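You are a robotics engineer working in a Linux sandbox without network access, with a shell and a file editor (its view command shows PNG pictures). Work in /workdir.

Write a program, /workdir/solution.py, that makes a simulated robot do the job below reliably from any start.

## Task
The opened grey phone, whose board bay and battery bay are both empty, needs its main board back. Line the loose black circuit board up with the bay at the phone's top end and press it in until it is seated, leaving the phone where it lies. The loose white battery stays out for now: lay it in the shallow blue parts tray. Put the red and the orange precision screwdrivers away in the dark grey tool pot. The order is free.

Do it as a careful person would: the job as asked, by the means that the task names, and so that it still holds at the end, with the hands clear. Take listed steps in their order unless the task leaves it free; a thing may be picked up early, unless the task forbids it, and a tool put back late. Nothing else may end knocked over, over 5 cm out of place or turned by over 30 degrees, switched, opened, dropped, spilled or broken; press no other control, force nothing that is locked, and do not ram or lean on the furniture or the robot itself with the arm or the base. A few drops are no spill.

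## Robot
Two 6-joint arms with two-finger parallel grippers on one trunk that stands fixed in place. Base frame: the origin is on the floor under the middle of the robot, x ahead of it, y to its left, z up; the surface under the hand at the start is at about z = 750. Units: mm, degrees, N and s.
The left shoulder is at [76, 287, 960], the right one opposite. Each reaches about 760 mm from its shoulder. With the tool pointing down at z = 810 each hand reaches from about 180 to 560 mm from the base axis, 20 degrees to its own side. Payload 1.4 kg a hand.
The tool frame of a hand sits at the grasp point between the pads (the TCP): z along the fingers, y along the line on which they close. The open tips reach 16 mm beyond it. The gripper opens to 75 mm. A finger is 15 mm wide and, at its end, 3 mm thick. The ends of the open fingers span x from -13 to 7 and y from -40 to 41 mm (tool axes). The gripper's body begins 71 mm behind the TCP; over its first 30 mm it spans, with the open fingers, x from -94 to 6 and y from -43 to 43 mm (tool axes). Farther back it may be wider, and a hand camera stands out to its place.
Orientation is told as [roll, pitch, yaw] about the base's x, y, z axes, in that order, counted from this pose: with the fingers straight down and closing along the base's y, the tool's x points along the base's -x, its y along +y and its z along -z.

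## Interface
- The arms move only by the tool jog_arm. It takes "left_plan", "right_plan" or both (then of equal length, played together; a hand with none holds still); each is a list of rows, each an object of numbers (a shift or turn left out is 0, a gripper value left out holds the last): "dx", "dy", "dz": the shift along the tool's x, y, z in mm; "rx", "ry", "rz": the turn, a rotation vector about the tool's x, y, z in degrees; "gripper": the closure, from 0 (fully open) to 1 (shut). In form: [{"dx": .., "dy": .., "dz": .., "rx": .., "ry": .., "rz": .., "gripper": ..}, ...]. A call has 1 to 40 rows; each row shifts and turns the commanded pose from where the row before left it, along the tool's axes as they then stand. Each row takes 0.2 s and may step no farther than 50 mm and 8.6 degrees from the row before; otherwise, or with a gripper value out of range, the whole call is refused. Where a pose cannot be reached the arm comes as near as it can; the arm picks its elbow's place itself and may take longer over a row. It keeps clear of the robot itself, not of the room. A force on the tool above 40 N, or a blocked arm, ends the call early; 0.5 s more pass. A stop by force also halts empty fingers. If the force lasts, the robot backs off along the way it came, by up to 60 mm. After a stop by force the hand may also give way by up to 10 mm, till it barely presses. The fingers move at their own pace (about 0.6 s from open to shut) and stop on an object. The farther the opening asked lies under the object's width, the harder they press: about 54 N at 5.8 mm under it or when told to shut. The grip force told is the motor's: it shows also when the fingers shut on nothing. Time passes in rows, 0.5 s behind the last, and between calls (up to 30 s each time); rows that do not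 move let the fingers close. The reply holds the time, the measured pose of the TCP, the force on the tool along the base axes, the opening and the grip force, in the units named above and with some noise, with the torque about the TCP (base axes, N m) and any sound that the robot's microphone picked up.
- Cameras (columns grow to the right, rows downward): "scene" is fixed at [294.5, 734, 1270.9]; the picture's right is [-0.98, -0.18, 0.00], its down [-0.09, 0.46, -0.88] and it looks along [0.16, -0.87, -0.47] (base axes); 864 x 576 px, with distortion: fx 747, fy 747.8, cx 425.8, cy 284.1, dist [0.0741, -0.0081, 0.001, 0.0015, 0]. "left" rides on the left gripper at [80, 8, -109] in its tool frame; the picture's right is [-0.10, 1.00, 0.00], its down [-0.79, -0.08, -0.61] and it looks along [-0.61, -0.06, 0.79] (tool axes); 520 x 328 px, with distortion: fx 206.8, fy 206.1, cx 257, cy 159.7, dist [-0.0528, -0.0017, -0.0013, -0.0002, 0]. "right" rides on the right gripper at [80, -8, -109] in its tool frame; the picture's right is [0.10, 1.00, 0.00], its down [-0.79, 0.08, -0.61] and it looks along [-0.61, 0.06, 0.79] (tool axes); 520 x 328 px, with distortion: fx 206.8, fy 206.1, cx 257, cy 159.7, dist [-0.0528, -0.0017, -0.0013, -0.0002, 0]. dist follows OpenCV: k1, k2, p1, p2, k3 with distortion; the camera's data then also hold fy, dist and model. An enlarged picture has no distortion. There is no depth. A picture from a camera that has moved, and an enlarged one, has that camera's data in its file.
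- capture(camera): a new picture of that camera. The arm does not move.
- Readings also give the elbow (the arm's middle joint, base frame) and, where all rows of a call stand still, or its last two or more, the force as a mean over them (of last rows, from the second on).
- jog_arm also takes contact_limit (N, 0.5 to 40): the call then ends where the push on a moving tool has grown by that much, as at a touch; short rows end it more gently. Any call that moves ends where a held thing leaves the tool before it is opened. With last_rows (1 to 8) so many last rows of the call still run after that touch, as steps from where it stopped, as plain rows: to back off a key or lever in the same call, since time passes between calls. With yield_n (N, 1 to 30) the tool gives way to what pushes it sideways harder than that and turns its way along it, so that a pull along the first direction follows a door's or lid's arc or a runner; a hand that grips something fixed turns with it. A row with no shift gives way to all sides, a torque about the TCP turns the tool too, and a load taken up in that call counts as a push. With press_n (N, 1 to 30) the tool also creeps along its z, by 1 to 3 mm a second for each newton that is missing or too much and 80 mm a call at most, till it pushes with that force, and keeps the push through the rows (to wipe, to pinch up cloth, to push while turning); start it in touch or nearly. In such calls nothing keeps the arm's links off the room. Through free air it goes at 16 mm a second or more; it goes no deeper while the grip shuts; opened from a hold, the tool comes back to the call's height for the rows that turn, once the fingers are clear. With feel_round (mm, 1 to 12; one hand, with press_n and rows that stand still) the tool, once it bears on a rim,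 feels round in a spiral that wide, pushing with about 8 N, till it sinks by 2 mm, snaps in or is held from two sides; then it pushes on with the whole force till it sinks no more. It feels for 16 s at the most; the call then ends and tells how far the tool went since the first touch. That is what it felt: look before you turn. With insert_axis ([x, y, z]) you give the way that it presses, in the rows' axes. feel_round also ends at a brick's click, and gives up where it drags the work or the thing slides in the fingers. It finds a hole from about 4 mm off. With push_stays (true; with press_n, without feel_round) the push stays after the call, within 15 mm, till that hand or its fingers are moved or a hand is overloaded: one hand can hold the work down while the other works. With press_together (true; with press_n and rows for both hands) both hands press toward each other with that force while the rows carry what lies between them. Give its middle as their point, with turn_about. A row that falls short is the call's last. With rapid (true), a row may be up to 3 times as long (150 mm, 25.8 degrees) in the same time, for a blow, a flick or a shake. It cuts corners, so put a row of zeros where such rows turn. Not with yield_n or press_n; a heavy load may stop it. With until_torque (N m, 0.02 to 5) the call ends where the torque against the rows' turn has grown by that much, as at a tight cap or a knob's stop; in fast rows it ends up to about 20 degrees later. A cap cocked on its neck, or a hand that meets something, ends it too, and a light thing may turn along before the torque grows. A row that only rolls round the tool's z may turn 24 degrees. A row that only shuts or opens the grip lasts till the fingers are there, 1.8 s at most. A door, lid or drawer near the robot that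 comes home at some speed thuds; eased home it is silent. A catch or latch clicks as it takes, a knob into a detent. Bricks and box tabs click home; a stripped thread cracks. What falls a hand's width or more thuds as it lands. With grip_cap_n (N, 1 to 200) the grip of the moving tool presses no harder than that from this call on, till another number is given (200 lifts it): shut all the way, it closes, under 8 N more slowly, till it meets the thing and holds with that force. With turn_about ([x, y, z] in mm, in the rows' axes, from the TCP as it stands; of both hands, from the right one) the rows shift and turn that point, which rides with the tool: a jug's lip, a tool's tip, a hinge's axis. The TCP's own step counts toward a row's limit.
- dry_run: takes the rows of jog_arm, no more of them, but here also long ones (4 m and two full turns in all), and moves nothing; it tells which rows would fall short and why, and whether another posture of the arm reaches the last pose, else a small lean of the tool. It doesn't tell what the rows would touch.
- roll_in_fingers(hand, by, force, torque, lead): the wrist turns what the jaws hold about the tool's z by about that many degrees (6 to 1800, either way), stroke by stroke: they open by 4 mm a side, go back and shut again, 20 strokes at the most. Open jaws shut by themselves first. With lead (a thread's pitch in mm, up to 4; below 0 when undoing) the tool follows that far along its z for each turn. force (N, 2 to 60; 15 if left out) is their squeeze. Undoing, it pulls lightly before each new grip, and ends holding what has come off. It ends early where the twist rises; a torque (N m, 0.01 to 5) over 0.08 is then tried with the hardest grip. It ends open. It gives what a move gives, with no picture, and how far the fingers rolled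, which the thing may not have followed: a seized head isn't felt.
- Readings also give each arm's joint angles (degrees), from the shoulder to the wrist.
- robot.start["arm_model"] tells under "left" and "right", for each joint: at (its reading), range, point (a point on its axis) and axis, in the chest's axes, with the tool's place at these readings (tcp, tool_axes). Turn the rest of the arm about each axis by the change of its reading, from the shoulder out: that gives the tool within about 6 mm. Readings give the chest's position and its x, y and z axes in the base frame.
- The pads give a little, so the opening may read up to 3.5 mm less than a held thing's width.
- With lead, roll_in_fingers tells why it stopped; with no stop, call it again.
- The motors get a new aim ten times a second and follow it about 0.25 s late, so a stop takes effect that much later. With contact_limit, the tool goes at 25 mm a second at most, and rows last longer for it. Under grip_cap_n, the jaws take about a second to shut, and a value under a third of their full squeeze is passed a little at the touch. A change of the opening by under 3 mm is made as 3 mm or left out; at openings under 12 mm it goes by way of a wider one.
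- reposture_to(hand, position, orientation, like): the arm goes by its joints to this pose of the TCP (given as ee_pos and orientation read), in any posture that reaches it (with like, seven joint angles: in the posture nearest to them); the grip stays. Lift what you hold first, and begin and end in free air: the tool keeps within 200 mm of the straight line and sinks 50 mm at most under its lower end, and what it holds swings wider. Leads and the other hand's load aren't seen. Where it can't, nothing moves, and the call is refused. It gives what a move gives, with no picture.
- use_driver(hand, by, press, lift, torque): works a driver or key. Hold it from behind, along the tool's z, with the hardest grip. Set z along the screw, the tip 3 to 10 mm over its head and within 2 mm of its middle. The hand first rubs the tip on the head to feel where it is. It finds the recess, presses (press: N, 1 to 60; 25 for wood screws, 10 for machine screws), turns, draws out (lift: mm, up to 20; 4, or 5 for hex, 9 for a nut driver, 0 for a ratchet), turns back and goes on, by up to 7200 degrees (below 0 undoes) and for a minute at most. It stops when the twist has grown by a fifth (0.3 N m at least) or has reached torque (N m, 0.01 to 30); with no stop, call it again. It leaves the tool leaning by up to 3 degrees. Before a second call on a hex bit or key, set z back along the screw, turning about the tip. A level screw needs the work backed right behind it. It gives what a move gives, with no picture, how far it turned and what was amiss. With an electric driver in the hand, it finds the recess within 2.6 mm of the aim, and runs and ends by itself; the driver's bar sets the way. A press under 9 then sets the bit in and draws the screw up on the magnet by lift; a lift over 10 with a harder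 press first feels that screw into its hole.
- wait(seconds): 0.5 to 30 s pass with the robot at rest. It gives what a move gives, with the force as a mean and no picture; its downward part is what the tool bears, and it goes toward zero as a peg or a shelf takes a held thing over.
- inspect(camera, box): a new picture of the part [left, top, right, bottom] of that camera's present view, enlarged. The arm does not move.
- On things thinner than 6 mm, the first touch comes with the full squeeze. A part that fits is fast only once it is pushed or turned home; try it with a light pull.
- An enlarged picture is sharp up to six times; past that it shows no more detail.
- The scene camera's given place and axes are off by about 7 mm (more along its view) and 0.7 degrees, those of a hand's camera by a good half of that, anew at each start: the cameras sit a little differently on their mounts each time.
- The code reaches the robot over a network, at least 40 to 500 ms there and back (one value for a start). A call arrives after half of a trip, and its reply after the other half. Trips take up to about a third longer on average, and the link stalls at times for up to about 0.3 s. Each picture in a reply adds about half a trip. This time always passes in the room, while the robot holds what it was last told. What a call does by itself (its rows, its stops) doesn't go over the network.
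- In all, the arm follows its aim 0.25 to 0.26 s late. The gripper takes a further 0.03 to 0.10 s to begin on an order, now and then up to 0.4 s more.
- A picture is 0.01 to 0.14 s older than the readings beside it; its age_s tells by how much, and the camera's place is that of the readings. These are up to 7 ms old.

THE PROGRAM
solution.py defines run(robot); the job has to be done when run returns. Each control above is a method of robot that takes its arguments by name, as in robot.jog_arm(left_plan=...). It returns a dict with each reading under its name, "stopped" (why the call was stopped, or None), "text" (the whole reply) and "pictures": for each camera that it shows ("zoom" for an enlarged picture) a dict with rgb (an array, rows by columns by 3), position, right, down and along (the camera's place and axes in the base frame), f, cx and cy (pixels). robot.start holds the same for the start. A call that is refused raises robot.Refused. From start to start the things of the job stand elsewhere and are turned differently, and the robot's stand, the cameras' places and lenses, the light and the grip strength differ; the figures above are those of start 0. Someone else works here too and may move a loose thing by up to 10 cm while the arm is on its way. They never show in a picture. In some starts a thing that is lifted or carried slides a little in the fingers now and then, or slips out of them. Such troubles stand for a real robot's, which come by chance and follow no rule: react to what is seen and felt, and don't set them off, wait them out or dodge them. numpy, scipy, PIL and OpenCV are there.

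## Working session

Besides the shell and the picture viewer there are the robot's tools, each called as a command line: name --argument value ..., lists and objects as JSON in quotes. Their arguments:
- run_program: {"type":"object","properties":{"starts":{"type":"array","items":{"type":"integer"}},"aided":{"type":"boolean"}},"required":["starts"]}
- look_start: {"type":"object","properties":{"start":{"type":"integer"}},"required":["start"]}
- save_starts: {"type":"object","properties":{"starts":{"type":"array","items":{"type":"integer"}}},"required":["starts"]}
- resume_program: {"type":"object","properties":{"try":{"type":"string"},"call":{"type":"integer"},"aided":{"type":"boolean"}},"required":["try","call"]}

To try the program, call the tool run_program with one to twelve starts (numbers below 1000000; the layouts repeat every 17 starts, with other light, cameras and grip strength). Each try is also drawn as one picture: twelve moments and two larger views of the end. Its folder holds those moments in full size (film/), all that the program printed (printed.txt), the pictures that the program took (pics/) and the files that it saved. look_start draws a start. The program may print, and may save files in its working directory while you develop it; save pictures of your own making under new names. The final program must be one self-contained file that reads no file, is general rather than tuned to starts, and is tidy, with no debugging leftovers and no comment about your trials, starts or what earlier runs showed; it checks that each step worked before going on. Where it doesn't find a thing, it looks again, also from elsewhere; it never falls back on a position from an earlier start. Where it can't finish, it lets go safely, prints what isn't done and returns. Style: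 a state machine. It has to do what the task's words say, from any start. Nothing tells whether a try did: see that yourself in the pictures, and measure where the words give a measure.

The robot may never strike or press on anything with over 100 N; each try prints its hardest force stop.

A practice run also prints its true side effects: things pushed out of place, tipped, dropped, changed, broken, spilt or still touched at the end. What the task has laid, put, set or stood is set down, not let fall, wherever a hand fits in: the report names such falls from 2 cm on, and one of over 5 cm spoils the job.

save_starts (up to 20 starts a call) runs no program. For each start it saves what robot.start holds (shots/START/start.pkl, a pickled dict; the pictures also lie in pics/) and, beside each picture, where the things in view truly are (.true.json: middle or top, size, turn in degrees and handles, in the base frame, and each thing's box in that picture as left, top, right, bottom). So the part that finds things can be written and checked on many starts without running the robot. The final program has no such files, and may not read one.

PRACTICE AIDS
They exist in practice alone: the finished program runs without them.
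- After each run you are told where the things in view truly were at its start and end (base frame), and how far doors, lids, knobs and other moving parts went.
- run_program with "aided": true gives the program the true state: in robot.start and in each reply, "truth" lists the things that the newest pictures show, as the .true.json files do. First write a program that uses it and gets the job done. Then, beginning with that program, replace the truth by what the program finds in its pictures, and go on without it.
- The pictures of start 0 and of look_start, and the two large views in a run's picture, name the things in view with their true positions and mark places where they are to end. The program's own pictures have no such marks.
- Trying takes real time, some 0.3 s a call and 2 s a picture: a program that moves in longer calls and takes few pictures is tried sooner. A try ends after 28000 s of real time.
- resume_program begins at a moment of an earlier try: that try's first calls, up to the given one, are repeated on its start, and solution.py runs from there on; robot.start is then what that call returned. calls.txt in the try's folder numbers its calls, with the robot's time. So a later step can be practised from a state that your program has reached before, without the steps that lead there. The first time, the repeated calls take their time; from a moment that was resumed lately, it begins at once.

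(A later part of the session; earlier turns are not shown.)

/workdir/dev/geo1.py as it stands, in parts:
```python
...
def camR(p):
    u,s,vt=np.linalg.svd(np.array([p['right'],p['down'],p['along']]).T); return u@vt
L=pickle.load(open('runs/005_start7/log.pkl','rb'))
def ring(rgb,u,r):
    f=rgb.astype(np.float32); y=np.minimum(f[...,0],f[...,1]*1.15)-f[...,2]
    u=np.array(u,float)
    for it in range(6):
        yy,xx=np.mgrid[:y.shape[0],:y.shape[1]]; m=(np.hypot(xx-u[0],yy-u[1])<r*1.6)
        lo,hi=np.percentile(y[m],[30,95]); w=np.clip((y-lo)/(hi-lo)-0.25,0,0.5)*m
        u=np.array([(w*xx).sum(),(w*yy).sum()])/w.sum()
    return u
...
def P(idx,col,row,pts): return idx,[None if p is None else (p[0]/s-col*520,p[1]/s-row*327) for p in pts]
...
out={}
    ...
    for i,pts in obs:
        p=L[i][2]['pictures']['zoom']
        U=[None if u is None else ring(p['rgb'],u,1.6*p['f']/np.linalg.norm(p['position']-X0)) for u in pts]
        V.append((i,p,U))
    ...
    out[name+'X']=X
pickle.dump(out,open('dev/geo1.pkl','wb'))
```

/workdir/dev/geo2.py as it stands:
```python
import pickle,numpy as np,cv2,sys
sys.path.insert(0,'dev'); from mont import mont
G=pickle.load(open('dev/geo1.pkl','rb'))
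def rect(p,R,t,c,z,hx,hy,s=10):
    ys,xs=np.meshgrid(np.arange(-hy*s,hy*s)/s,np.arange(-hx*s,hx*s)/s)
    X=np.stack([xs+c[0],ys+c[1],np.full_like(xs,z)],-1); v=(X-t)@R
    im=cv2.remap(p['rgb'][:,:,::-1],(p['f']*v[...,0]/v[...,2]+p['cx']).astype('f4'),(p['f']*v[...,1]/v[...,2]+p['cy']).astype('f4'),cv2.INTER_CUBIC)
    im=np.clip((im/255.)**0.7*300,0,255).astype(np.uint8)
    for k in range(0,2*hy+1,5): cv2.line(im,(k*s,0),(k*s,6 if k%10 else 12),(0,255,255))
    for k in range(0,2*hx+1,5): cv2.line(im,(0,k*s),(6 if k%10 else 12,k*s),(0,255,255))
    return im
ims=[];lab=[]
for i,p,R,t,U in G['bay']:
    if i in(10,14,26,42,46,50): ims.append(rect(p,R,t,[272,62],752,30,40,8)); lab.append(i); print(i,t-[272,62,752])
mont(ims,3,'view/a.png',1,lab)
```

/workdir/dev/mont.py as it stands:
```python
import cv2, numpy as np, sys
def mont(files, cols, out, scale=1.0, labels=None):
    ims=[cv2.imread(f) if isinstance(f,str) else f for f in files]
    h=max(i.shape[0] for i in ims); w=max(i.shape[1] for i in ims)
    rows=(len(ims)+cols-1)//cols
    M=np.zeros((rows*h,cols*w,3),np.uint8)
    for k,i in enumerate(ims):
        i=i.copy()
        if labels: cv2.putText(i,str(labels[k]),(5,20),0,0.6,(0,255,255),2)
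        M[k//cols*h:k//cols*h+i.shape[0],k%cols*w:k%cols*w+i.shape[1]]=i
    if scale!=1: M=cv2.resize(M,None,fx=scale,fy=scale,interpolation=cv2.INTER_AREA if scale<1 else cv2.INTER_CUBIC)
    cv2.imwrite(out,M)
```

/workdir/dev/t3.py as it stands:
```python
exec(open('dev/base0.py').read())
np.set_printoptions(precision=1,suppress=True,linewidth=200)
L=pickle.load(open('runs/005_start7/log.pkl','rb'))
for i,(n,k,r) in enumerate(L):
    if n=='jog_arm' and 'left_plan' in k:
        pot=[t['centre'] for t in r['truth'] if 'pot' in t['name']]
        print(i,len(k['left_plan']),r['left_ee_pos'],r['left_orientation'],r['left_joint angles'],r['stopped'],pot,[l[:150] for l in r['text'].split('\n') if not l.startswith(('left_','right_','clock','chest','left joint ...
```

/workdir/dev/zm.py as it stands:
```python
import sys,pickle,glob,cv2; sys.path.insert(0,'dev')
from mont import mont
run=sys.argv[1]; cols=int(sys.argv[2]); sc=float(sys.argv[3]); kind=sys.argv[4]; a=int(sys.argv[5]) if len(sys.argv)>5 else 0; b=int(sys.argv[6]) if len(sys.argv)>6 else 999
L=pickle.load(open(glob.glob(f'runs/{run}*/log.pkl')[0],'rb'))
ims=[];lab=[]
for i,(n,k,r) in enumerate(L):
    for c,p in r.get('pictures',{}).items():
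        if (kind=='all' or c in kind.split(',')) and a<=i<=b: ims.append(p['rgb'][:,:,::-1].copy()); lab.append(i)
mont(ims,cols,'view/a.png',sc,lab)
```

View /workdir/view/a.png

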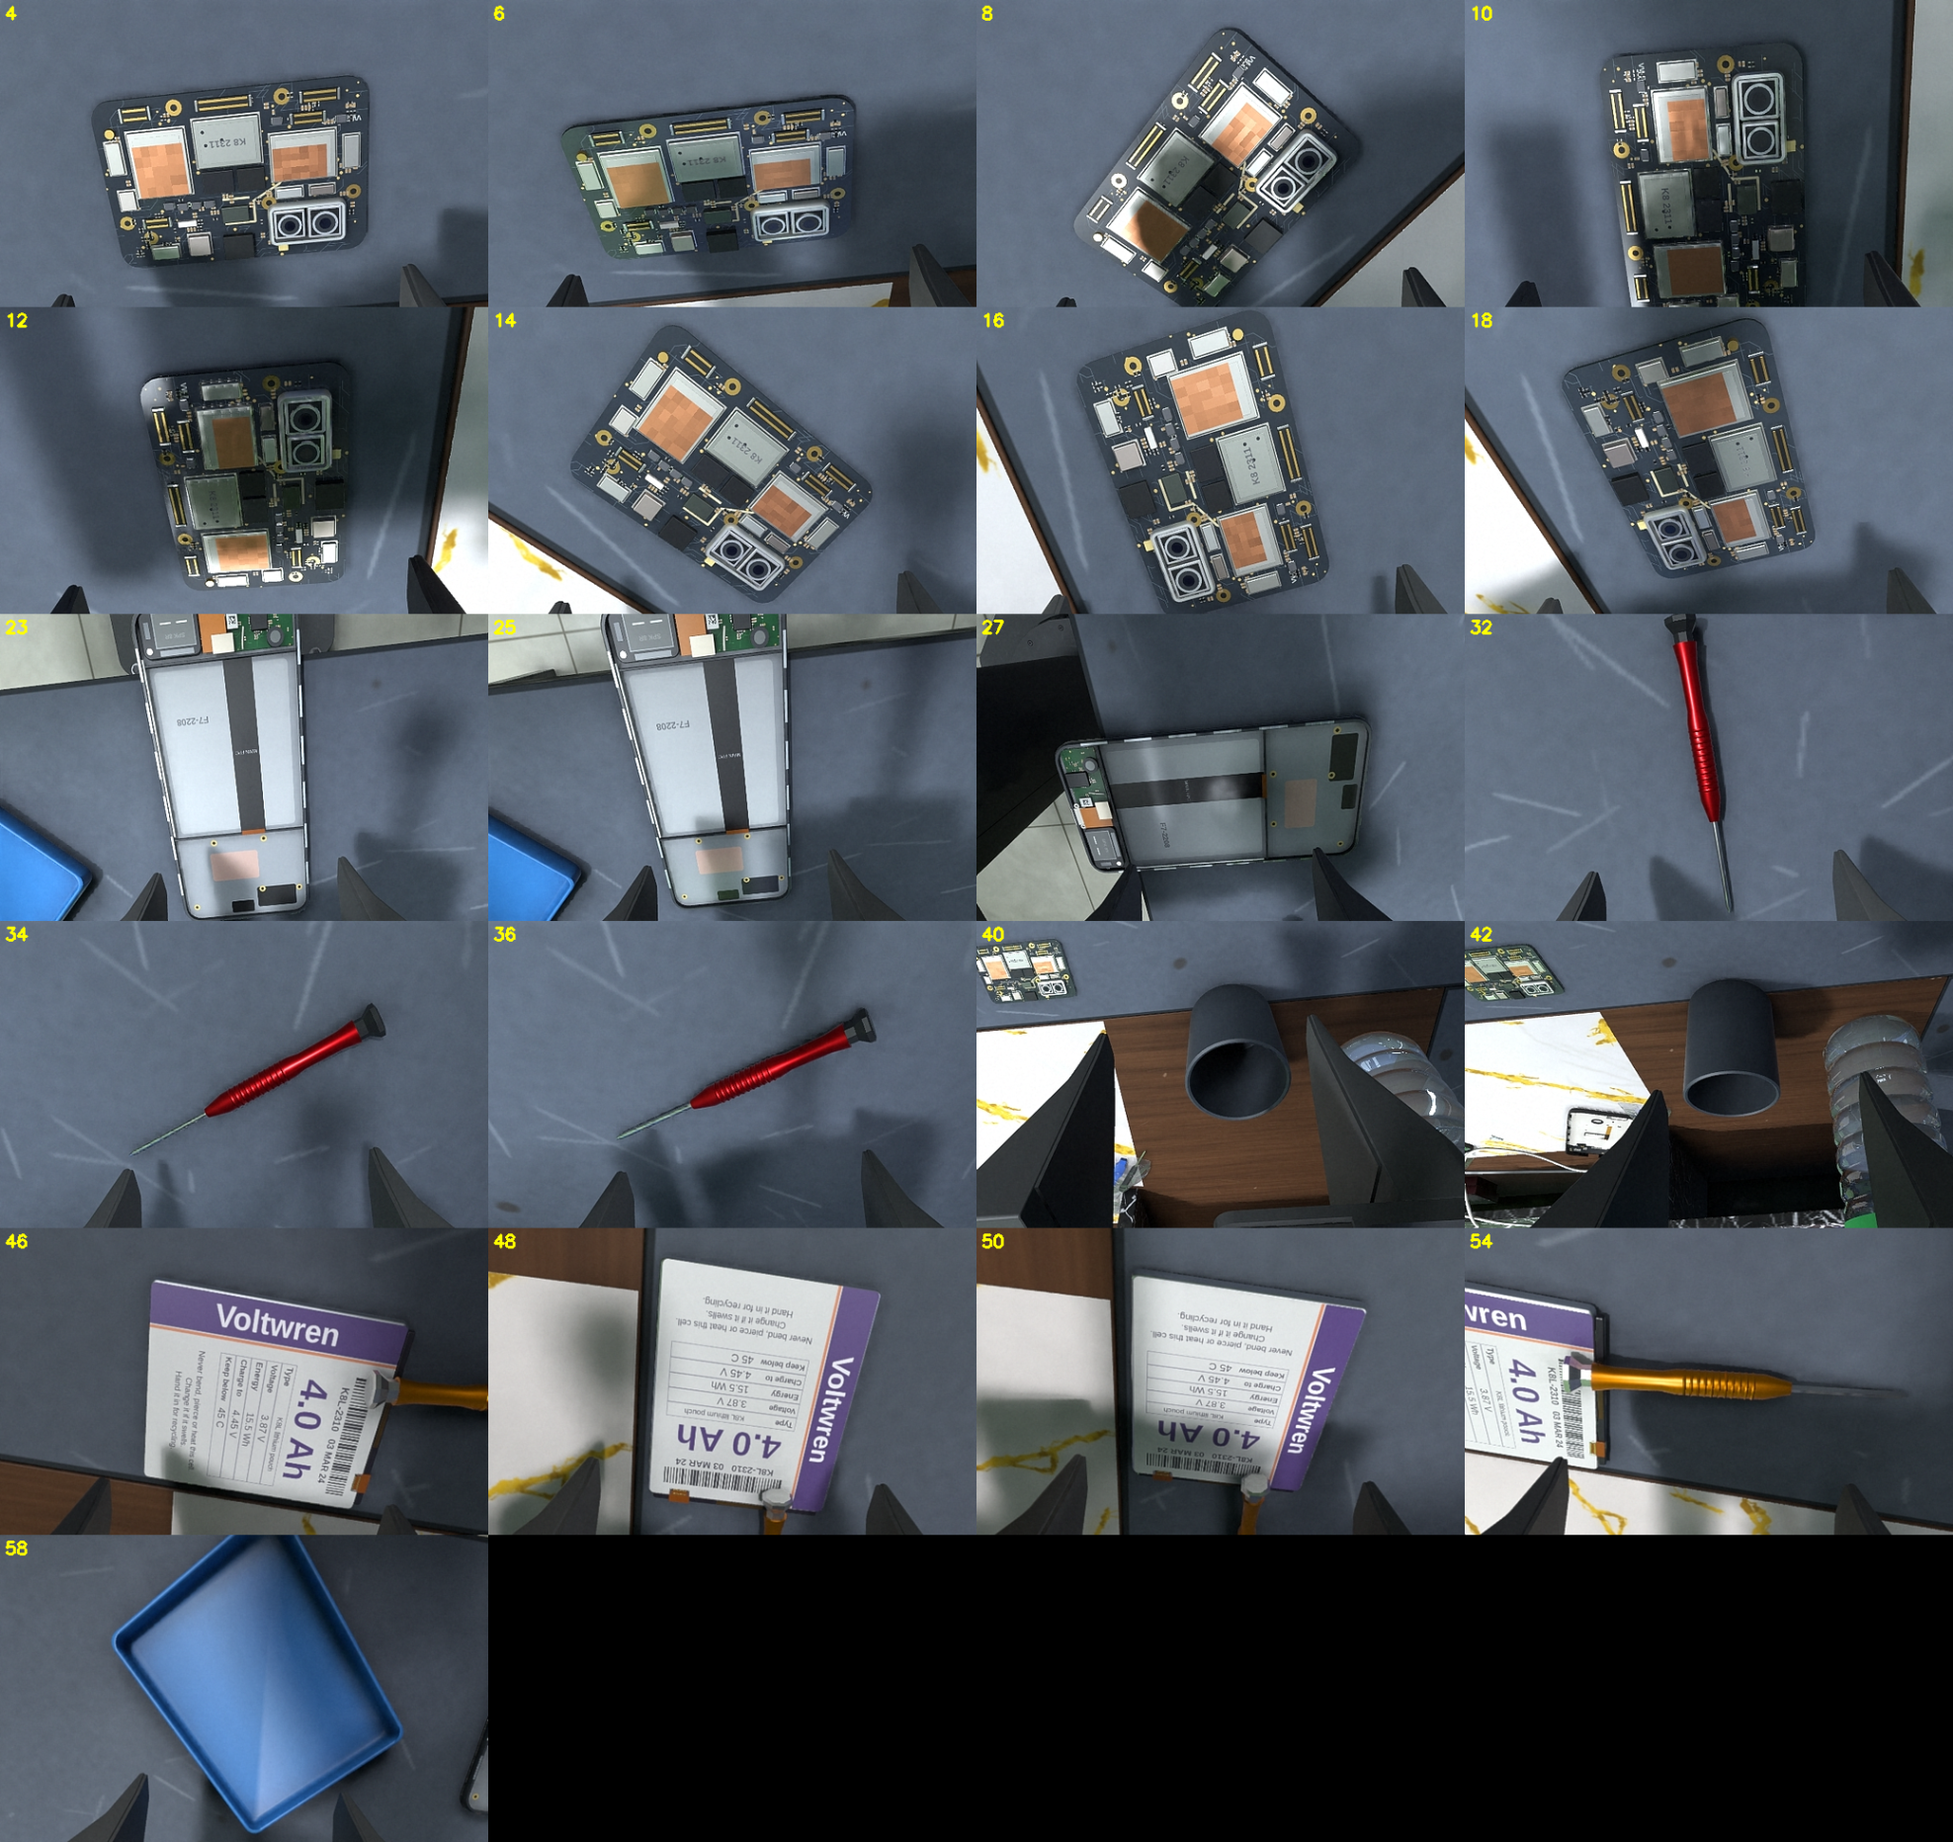

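```bash
cd /workdir && sed -i 's#005_start7#006_start16#' dev/t3.py && python3 dev/t3.py | cut -c1-170 | sed -n 1,24p; python3 dev/zm.py 006 3 1.2 zoom 60 99
```

```text
2 7 [447.1, 161.1, 884.5] [-0.3, -0.1, -0.1] [17.8, 43.5, 0.0, 66.4, 70.0, 89.8, 17.6] None [[530.0, 299.0, 790.0]] []
3 4 [485.5, 156.9, 801.0] [-0.3, -0.1, 0.1] [16.9, 58.2, 0.0, 58.8, 62.7, 89.8, 17.0] None [[530.0, 299.0, 790.0]] []
5 4 [469.7, 161.3, 795.6] [0.2, -19.1, -0.4] [19.4, 37.9, 0.0, 97.1, 27.0, 96.3, 18.0] None [[530.0, 299.0, 790.0]] []
7 9 [482.9, 149.2, 800.9] [0.5, -0.3, -44.6] [21.9, 57.3, 0.0, 60.4, 61.7, 90.3, -22.7] None [[530.0, 299.0, 790.0]] []
9 8 [466.2, 136.3, 787.0] [-1.0, 10.1, -89.7] [30.0, 57.6, 0.0, 65.8, 62.5, 98.2, -59.2] None [[530.0, 299.0, 790.0]] []
11 5 [468.0, 154.1, 795.4] [-0.4, -14.3, -89.7] [19.8, 43.6, 0.0, 86.0, 45.8, 76.4, -69.4] None [[530.0, 299.0, 790.0]] []
13 23 [481.6, 171.1, 800.8] [-0.4, -0.1, 44.5] [12.2, 50.8, 0.0, 72.9, 55.9, 89.9, 56.7] None [[530.0, 299.0, 790.0]] []
15 7 [473.0, 184.4, 790.2] [0.3, 9.4, 79.4] [6.2, 46.1, 0.0, 86.7, 48.3, 80.6, 85.5] None [[523.0, 309.0, 790.0]] []
17 5 [468.7, 166.6, 799.3] [0.3, -14.7, 79.8] [18.0, 44.1, 0.0, 84.0, 54.1, 104.5, 98.1] None [[522.0, 310.0, 790.0]] []
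20 14 [450.3, 163.1, 885.1] [0.2, -0.7, 0.8] [17.5, 43.6, 0.0, 66.0, 69.9, 90.4, 18.4] None [[522.0, 310.0, 790.0]] []
21 8 [260.8, 21.4, 880.0] [0.4, 0.5, -0.2] [48.7, 25.6, 0.0, 96.3, 58.8, 90.0, 48.4] None [[522.0, 310.0, 790.0]] []
22 3 [318.5, 20.5, 816.4] [0.3, 14.1, 0.1] [39.4, 49.6, 0.0, 75.4, 66.1, 81.3, 38.6] None [[522.0, 310.0, 790.0]] []
24 3 [300.6, 21.5, 819.5] [0.3, 0.7, 0.1] [44.3, 36.2, 0.0, 94.4, 50.1, 89.8, 44.3] None [[522.0, 310.0, 790.0]] []
26 15 [282.9, 2.7, 820.5] [-0.4, 0.5, -89.4] [56.8, 38.0, 0.0, 91.0, 51.6, 89.9, -32.7] None [[522.0, 310.0, 790.0]] []
29 15 [262.2, 18.8, 879.8] [0.4, 0.2, -0.8] [48.9, 26.0, 0.0, 95.6, 58.8, 90.1, 48.1] None [[522.0, 310.0, 790.0]] []
30 9 [325.0, 257.6, 882.4] [0.8, 0.6, 0.2] [8.2, 13.3, 0.0, 112.4, 54.9, 90.7, 8.4] None [[522.0, 310.0, 790.0]] []
31 4 [381.2, 256.5, 792.4] [0.4, 19.0, 0.3] [6.0, 50.4, 0.0, 82.6, 66.0, 88.4, 6.0] None [[528.0, 310.0, 790.0]] []
33 13 [354.2, 271.4, 797.7] [0.5, 0.3, 69.6] [-2.4, 22.8, 0.0, 122.0, 35.8, 90.0, 67.2] None [[528.0, 310.0, 790.0]] []
35 4 [347.7, 257.3, 801.5] [0.5, -19.3, 69.6] [11.1, 16.9, 0.0, 128.0, 32.5, 109.2, 80.4] None [[528.0, 310.0, 790.0]] []
38 13 [327.0, 256.4, 884.7] [0.4, -0.3, 0.4] [8.2, 12.7, 0.0, 112.4, 54.6, 90.5, 8.6] None [[528.0, 310.0, 790.0]] []
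39 5 [438.1, 298.3, 922.5] [0.6, -0.5, 0.3] [0.4, 34.2, 0.0, 73.0, 72.3, 90.6, 0.7] None [[528.0, 310.0, 790.0]] []
41 5 [400.3, 339.0, 909.7] [0.2, -29.5, 0.3] [-7.3, 1.0, 0.0, 122.0, 27.6, 86.7, -6.2] None [[528.0, 310.0, 790.0]] []
43 5 [298.5, 299.9, 948.8] [-0.3, -0.3, -0.2] [-0.1, 2.5, 0.0, 109.1, 68.1, 89.7, -0.3] None [[528.0, 310.0, 790.0]] []
64 6 [325.8, 132.4, 902.7] [-0.2, 0.4, 0.0] [28.2, 19.9, 0.0, 98.9, 61.5, 89.6, 28.2] None [[528.0, 310.0, 790.0]] []
```

View /workdir/view/a.png

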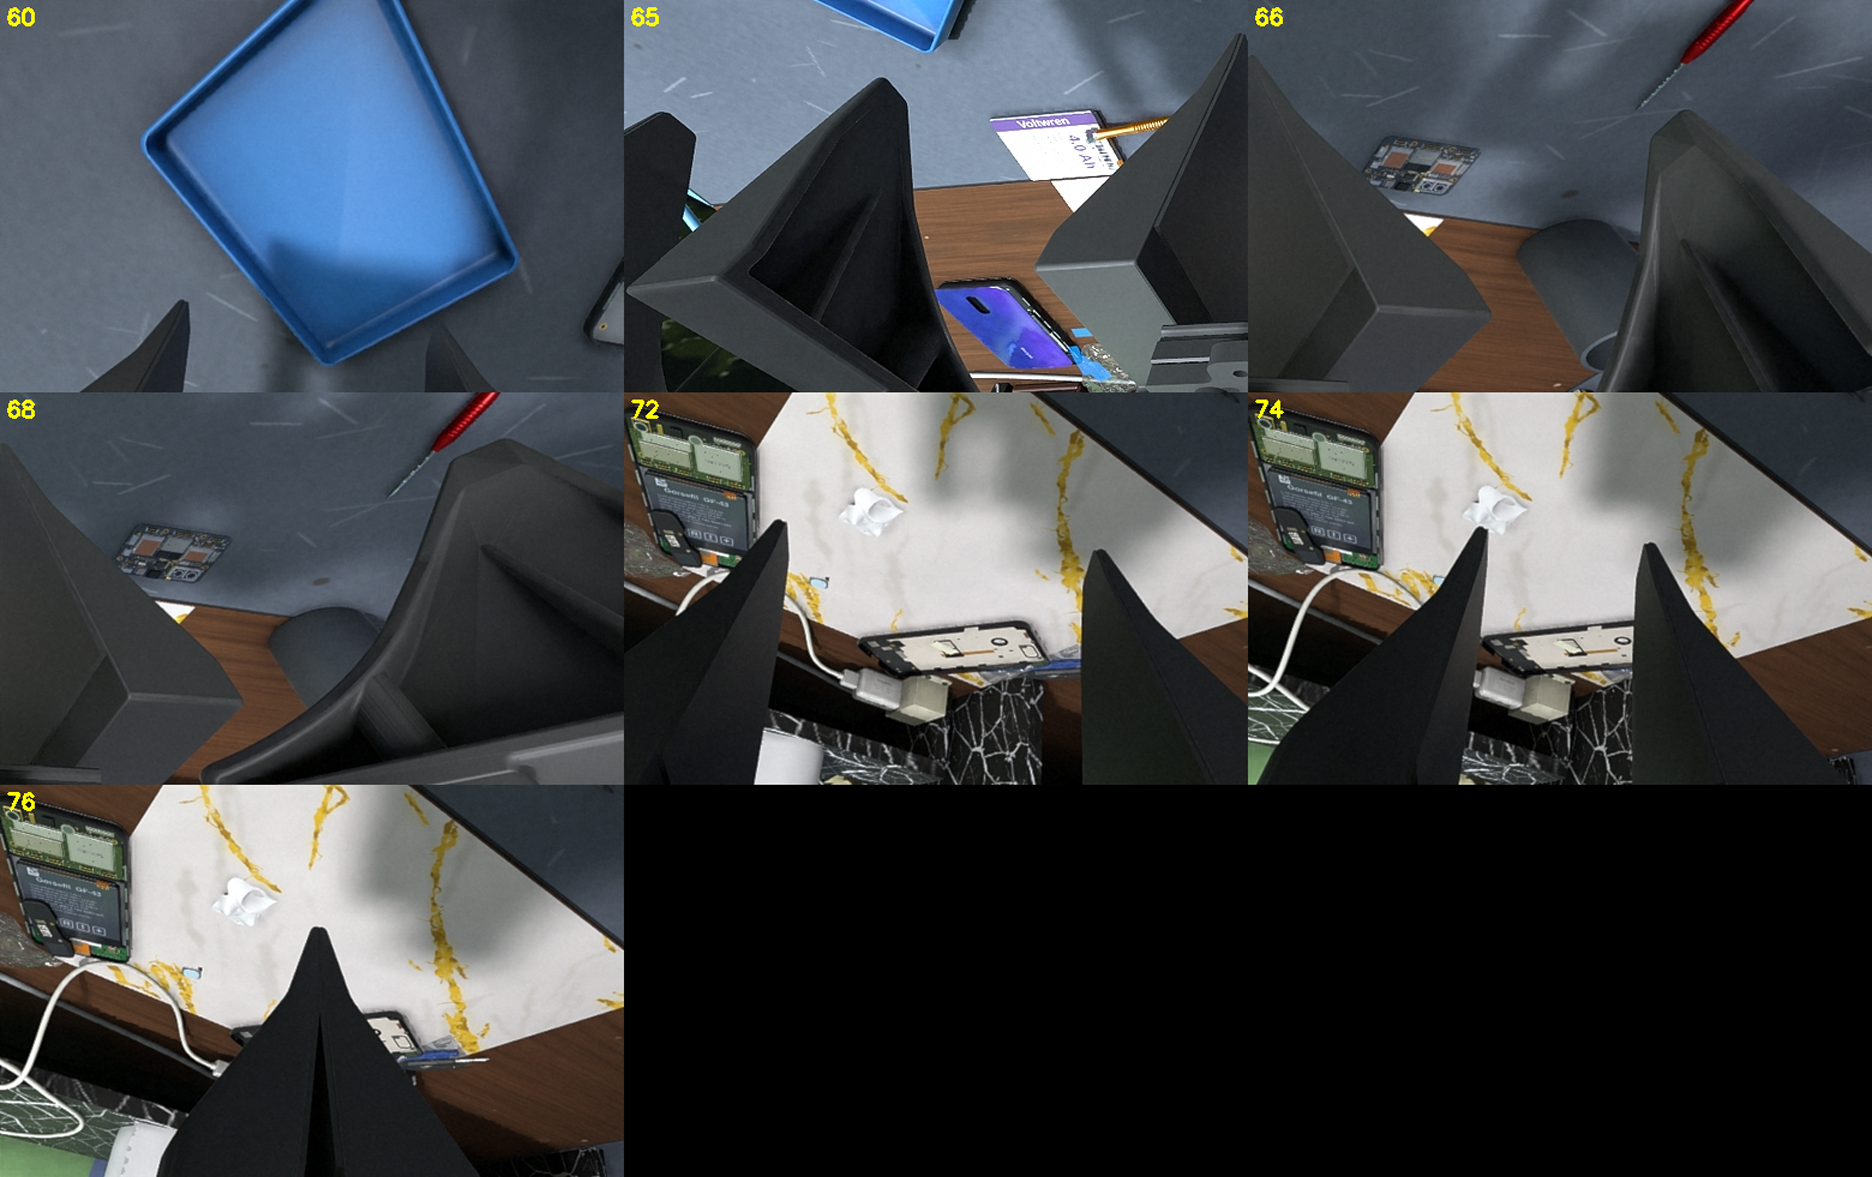

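```bash
cd /workdir && cat > dev/geo3.py <<'E'
src=open('dev/geo1.py').read().split("bay=[")[0].replace('005_start7','006_start16'); exec(src)
sys.path.insert(0,'dev'); from mont import mont
obs=[P(4,0,0,[(175,108),(284,98),(128,226),(269,205),(357,193)]),P(6,1,0,[(655,133),(771,119),(615,229),None,(847,197)]),
 P(8,2,0,[(1132,183),(1193,102),(1185,290),None,(1324,116)]),P(10,3,0,[(1654,256),(1640,152),None,None,(1746,65)]),
 P(14,1,1,[(740,391),(824,459),(610,442),(740,525),(804,569)]),P(16,2,1,[(1291,408),(1318,514),(1146,371),(1208,524),(1238,602)]),
 P(18,3,1,[(1792,410),(1815,499),(1640,378),None,(1742,570)])]
X0=np.array([469,160,751.]); V=[]
for i,pts in obs:
    p=L[i][2]['pictures']['zoom']
    V.append((i,p,[None if u is None else ring(p['rgb'],u,1.5*p['f']/np.linalg.norm(p['position']-X0)) for u in pts]))
init=np.array([[-17,-13,0],[-17,12,0],[11,-29,0],[10,6,0],[9,29,0]],float)+X0
def res(v):
    X=v[:15].reshape(5,3); o=[]
    for k,(i,p,U) in enumerate(V):
        w=v[15+6*k:21+6*k]; R=Rot.from_rotvec(w[:3]).as_matrix()@camR(p); t=p['position']+w[3:]
        for x,u in zip(X,U):
            if u is None: continue
            c=(x-t)@R; o+=list((p['f']*c[:2]/c[2]+[p['cx'],p['cy']]-u)/0.4)
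        o+=list((w[:3]-v[-3:])/0.007)+list(w[3:]/4)
    o+=list((X[:,2]-X0[2])/0.05)+[v[-1]*100]
    return np.array(o)
r=least_squares(res,np.r_[init.ravel(),np.zeros(6*len(V)+3)],loss='soft_l1')
X=r.x[:15].reshape(5,3); print(X-X0,np.sqrt(np.mean(r.fun**2)),np.degrees(r.x[-3:]))
exec(open('dev/geo2.py').read().split("ims=[]")[0].split("G=pickle")[1].split('\n',1)[1])
ims=[];out=[]
for k,(i,p,U) in enumerate(V):
    w=r.x[15+6*k:21+6*k]; R=Rot.from_rotvec(w[:3]).as_matrix()@camR(p); t=p['position']+w[3:]
    out.append((i,p,R,t))
    if i in (4,6,16,18): print(i,t-X0); ims.append(rect(p,R,t,X.mean(0)[:2]+[1,0],751,27,38,12))
pickle.dump((out,X),open('dev/geo3.pkl','wb')); print(X.mean(0))
mont(ims,2,'view/a.png',1)
E
python3 dev/geo3.py
```

```text
[[-15.85 -11.81  -0.  ]
 [-15.89  12.97   0.01]
 [ 11.9  -28.18   0.  ]
 [  9.32   8.29  -0.  ]
 [  9.03  29.54  -0.  ]] 1.3639338160700658 [1.38 0.06 0.  ]
4 [-65.38   4.93 158.23]
6 [-111.93   12.69  119.36]
16 [-14.9  -40.67 157.72]
18 [-25.1  -97.61 128.94]
[468.7  162.16 751.  ]
```

View /workdir/view/a.png

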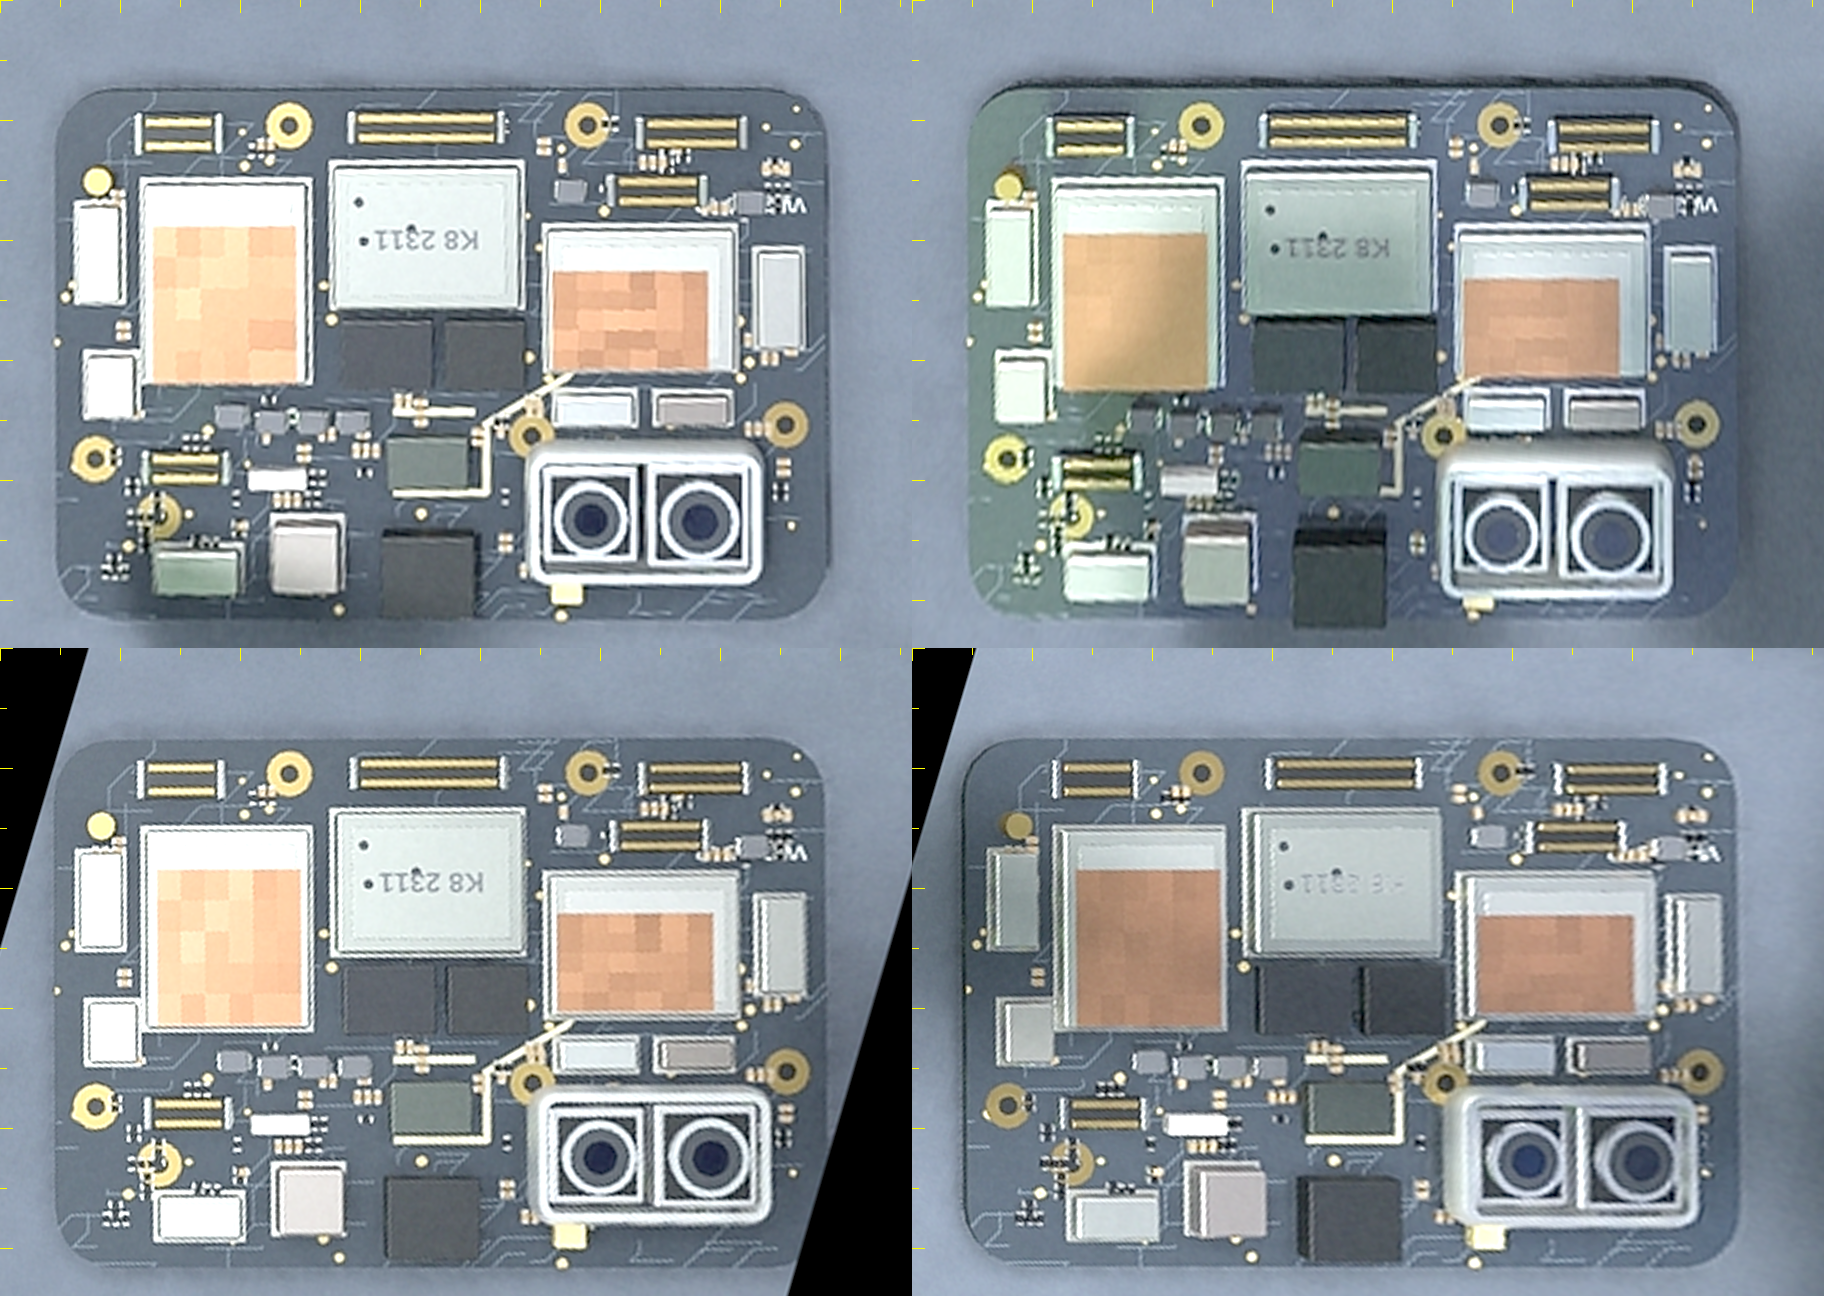

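```bash
cd /workdir && cat > dev/geo4.py <<'E'
src=open('dev/geo1.py').read().split("bay=[")[0].replace('005_start7','006_start16'); exec(src)
sys.path.insert(0,'dev'); from mont import mont
def rect(p,R,t,c,z,x0,x1,y0,y1,s,yaw=0):
    ys,xs=np.meshgrid(np.arange(y0*s,y1*s)/s,np.arange(x0*s,x1*s)/s)
    X=np.stack([xs,ys,np.zeros_like(xs)],-1)@Rot.from_euler('z',yaw,degrees=True).as_matrix().T+[c[0],c[1],z]; v=(X-t)@R
    im=cv2.remap(p['rgb'][:,:,::-1],(p['f']*v[...,0]/v[...,2]+p['cx']).astype('f4'),(p['f']*v[...,1]/v[...,2]+p['cy']).astype('f4'),cv2.INTER_CUBIC)
    for k in range(int(np.ceil(y0/10))*10,y1,10): cv2.line(im,((k-y0)*s,0),((k-y0)*s,10),(0,255,255)); cv2.putText(im,str(k),((k-y0)*s-8,22),0,0.35,(0,255,255))
    for k in range(int(np.ceil(x0/10))*10,x1,10): cv2.line(im,(0,(k-x0)*s),(10,(k-x0)*s),(0,255,255)); cv2.putText(im,str(k),(12,(k-x0)*s+4),0,0.35,(0,255,255))
    return im
G=pickle.load(open('dev/geo1.pkl','rb'))
c=np.array([272+(261-240)/8,62+(318.5-320)/8]); Q=Rot.from_euler('z',-1.05,degrees=True).as_matrix()
rings=(G['bayX']-[c[0],c[1],752])@Q; print(rings)
i,p,R,t,U=G['bay'][1]; ims=[rect(p,R,t,c,752,-35,30,-40,40,8,-1.05)]
i,pts=P(27,2,2,[(1288,834),(1289,783),(1356,853),(1347,785),(1353,738)])
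p=L[i][2]['pictures']['zoom']; U=[ring(p['rgb'],u,2.6) for u in pts]
def res(w):
    R=Rot.from_rotvec(w[:3]).as_matrix()@camR(p); t=p['position']+w[3:]
    cc=(rings+[331,20,753]-t)@R
    return np.r_[((p['f']*cc[:,:2]/cc[:,2:]+[p['cx'],p['cy']])-U).ravel()/0.3,(np.degrees(w[:2])-[1.1,-0.7])/0.7]
w=least_squares(res,np.zeros(6)).x; print(np.degrees(w[:3]),w[3:])
ims.append(rect(p,Rot.from_rotvec(w[:3]).as_matrix()@camR(p),p['position']+w[3:],[331,20],753,-135,35,-45,45,5))
p=L[48][2]['pictures']['zoom']; ims.append(rect(p,camR(p),p['position'],[480,-99],754,-50,50,-50,50,6))
p=L[34][2]['pictures']['zoom']; ims.append(rect(p,Rot.from_rotvec(np.radians([1.4,0,0])).as_matrix()@camR(p),p['position'],[349,256],754,-65,65,-25,25,6))
H=max(i.shape[0] for i in ims); cv2.imwrite('view/a.png',np.hstack([np.pad(i,((0,H-i.shape[0]),(0,0),(0,0))) for i in ims]))
E
python3 dev/geo4.py
```

```text
[[-19.8  -14.47   0.02]
 [-19.81  12.14  -0.03]
 [ 16.58 -29.25   0.  ]
 [  8.79   9.19   0.01]
 [  9.72  29.8    0.  ]]
[ 1.46 -0.07 -0.04] [3.62 9.77 3.34]
```

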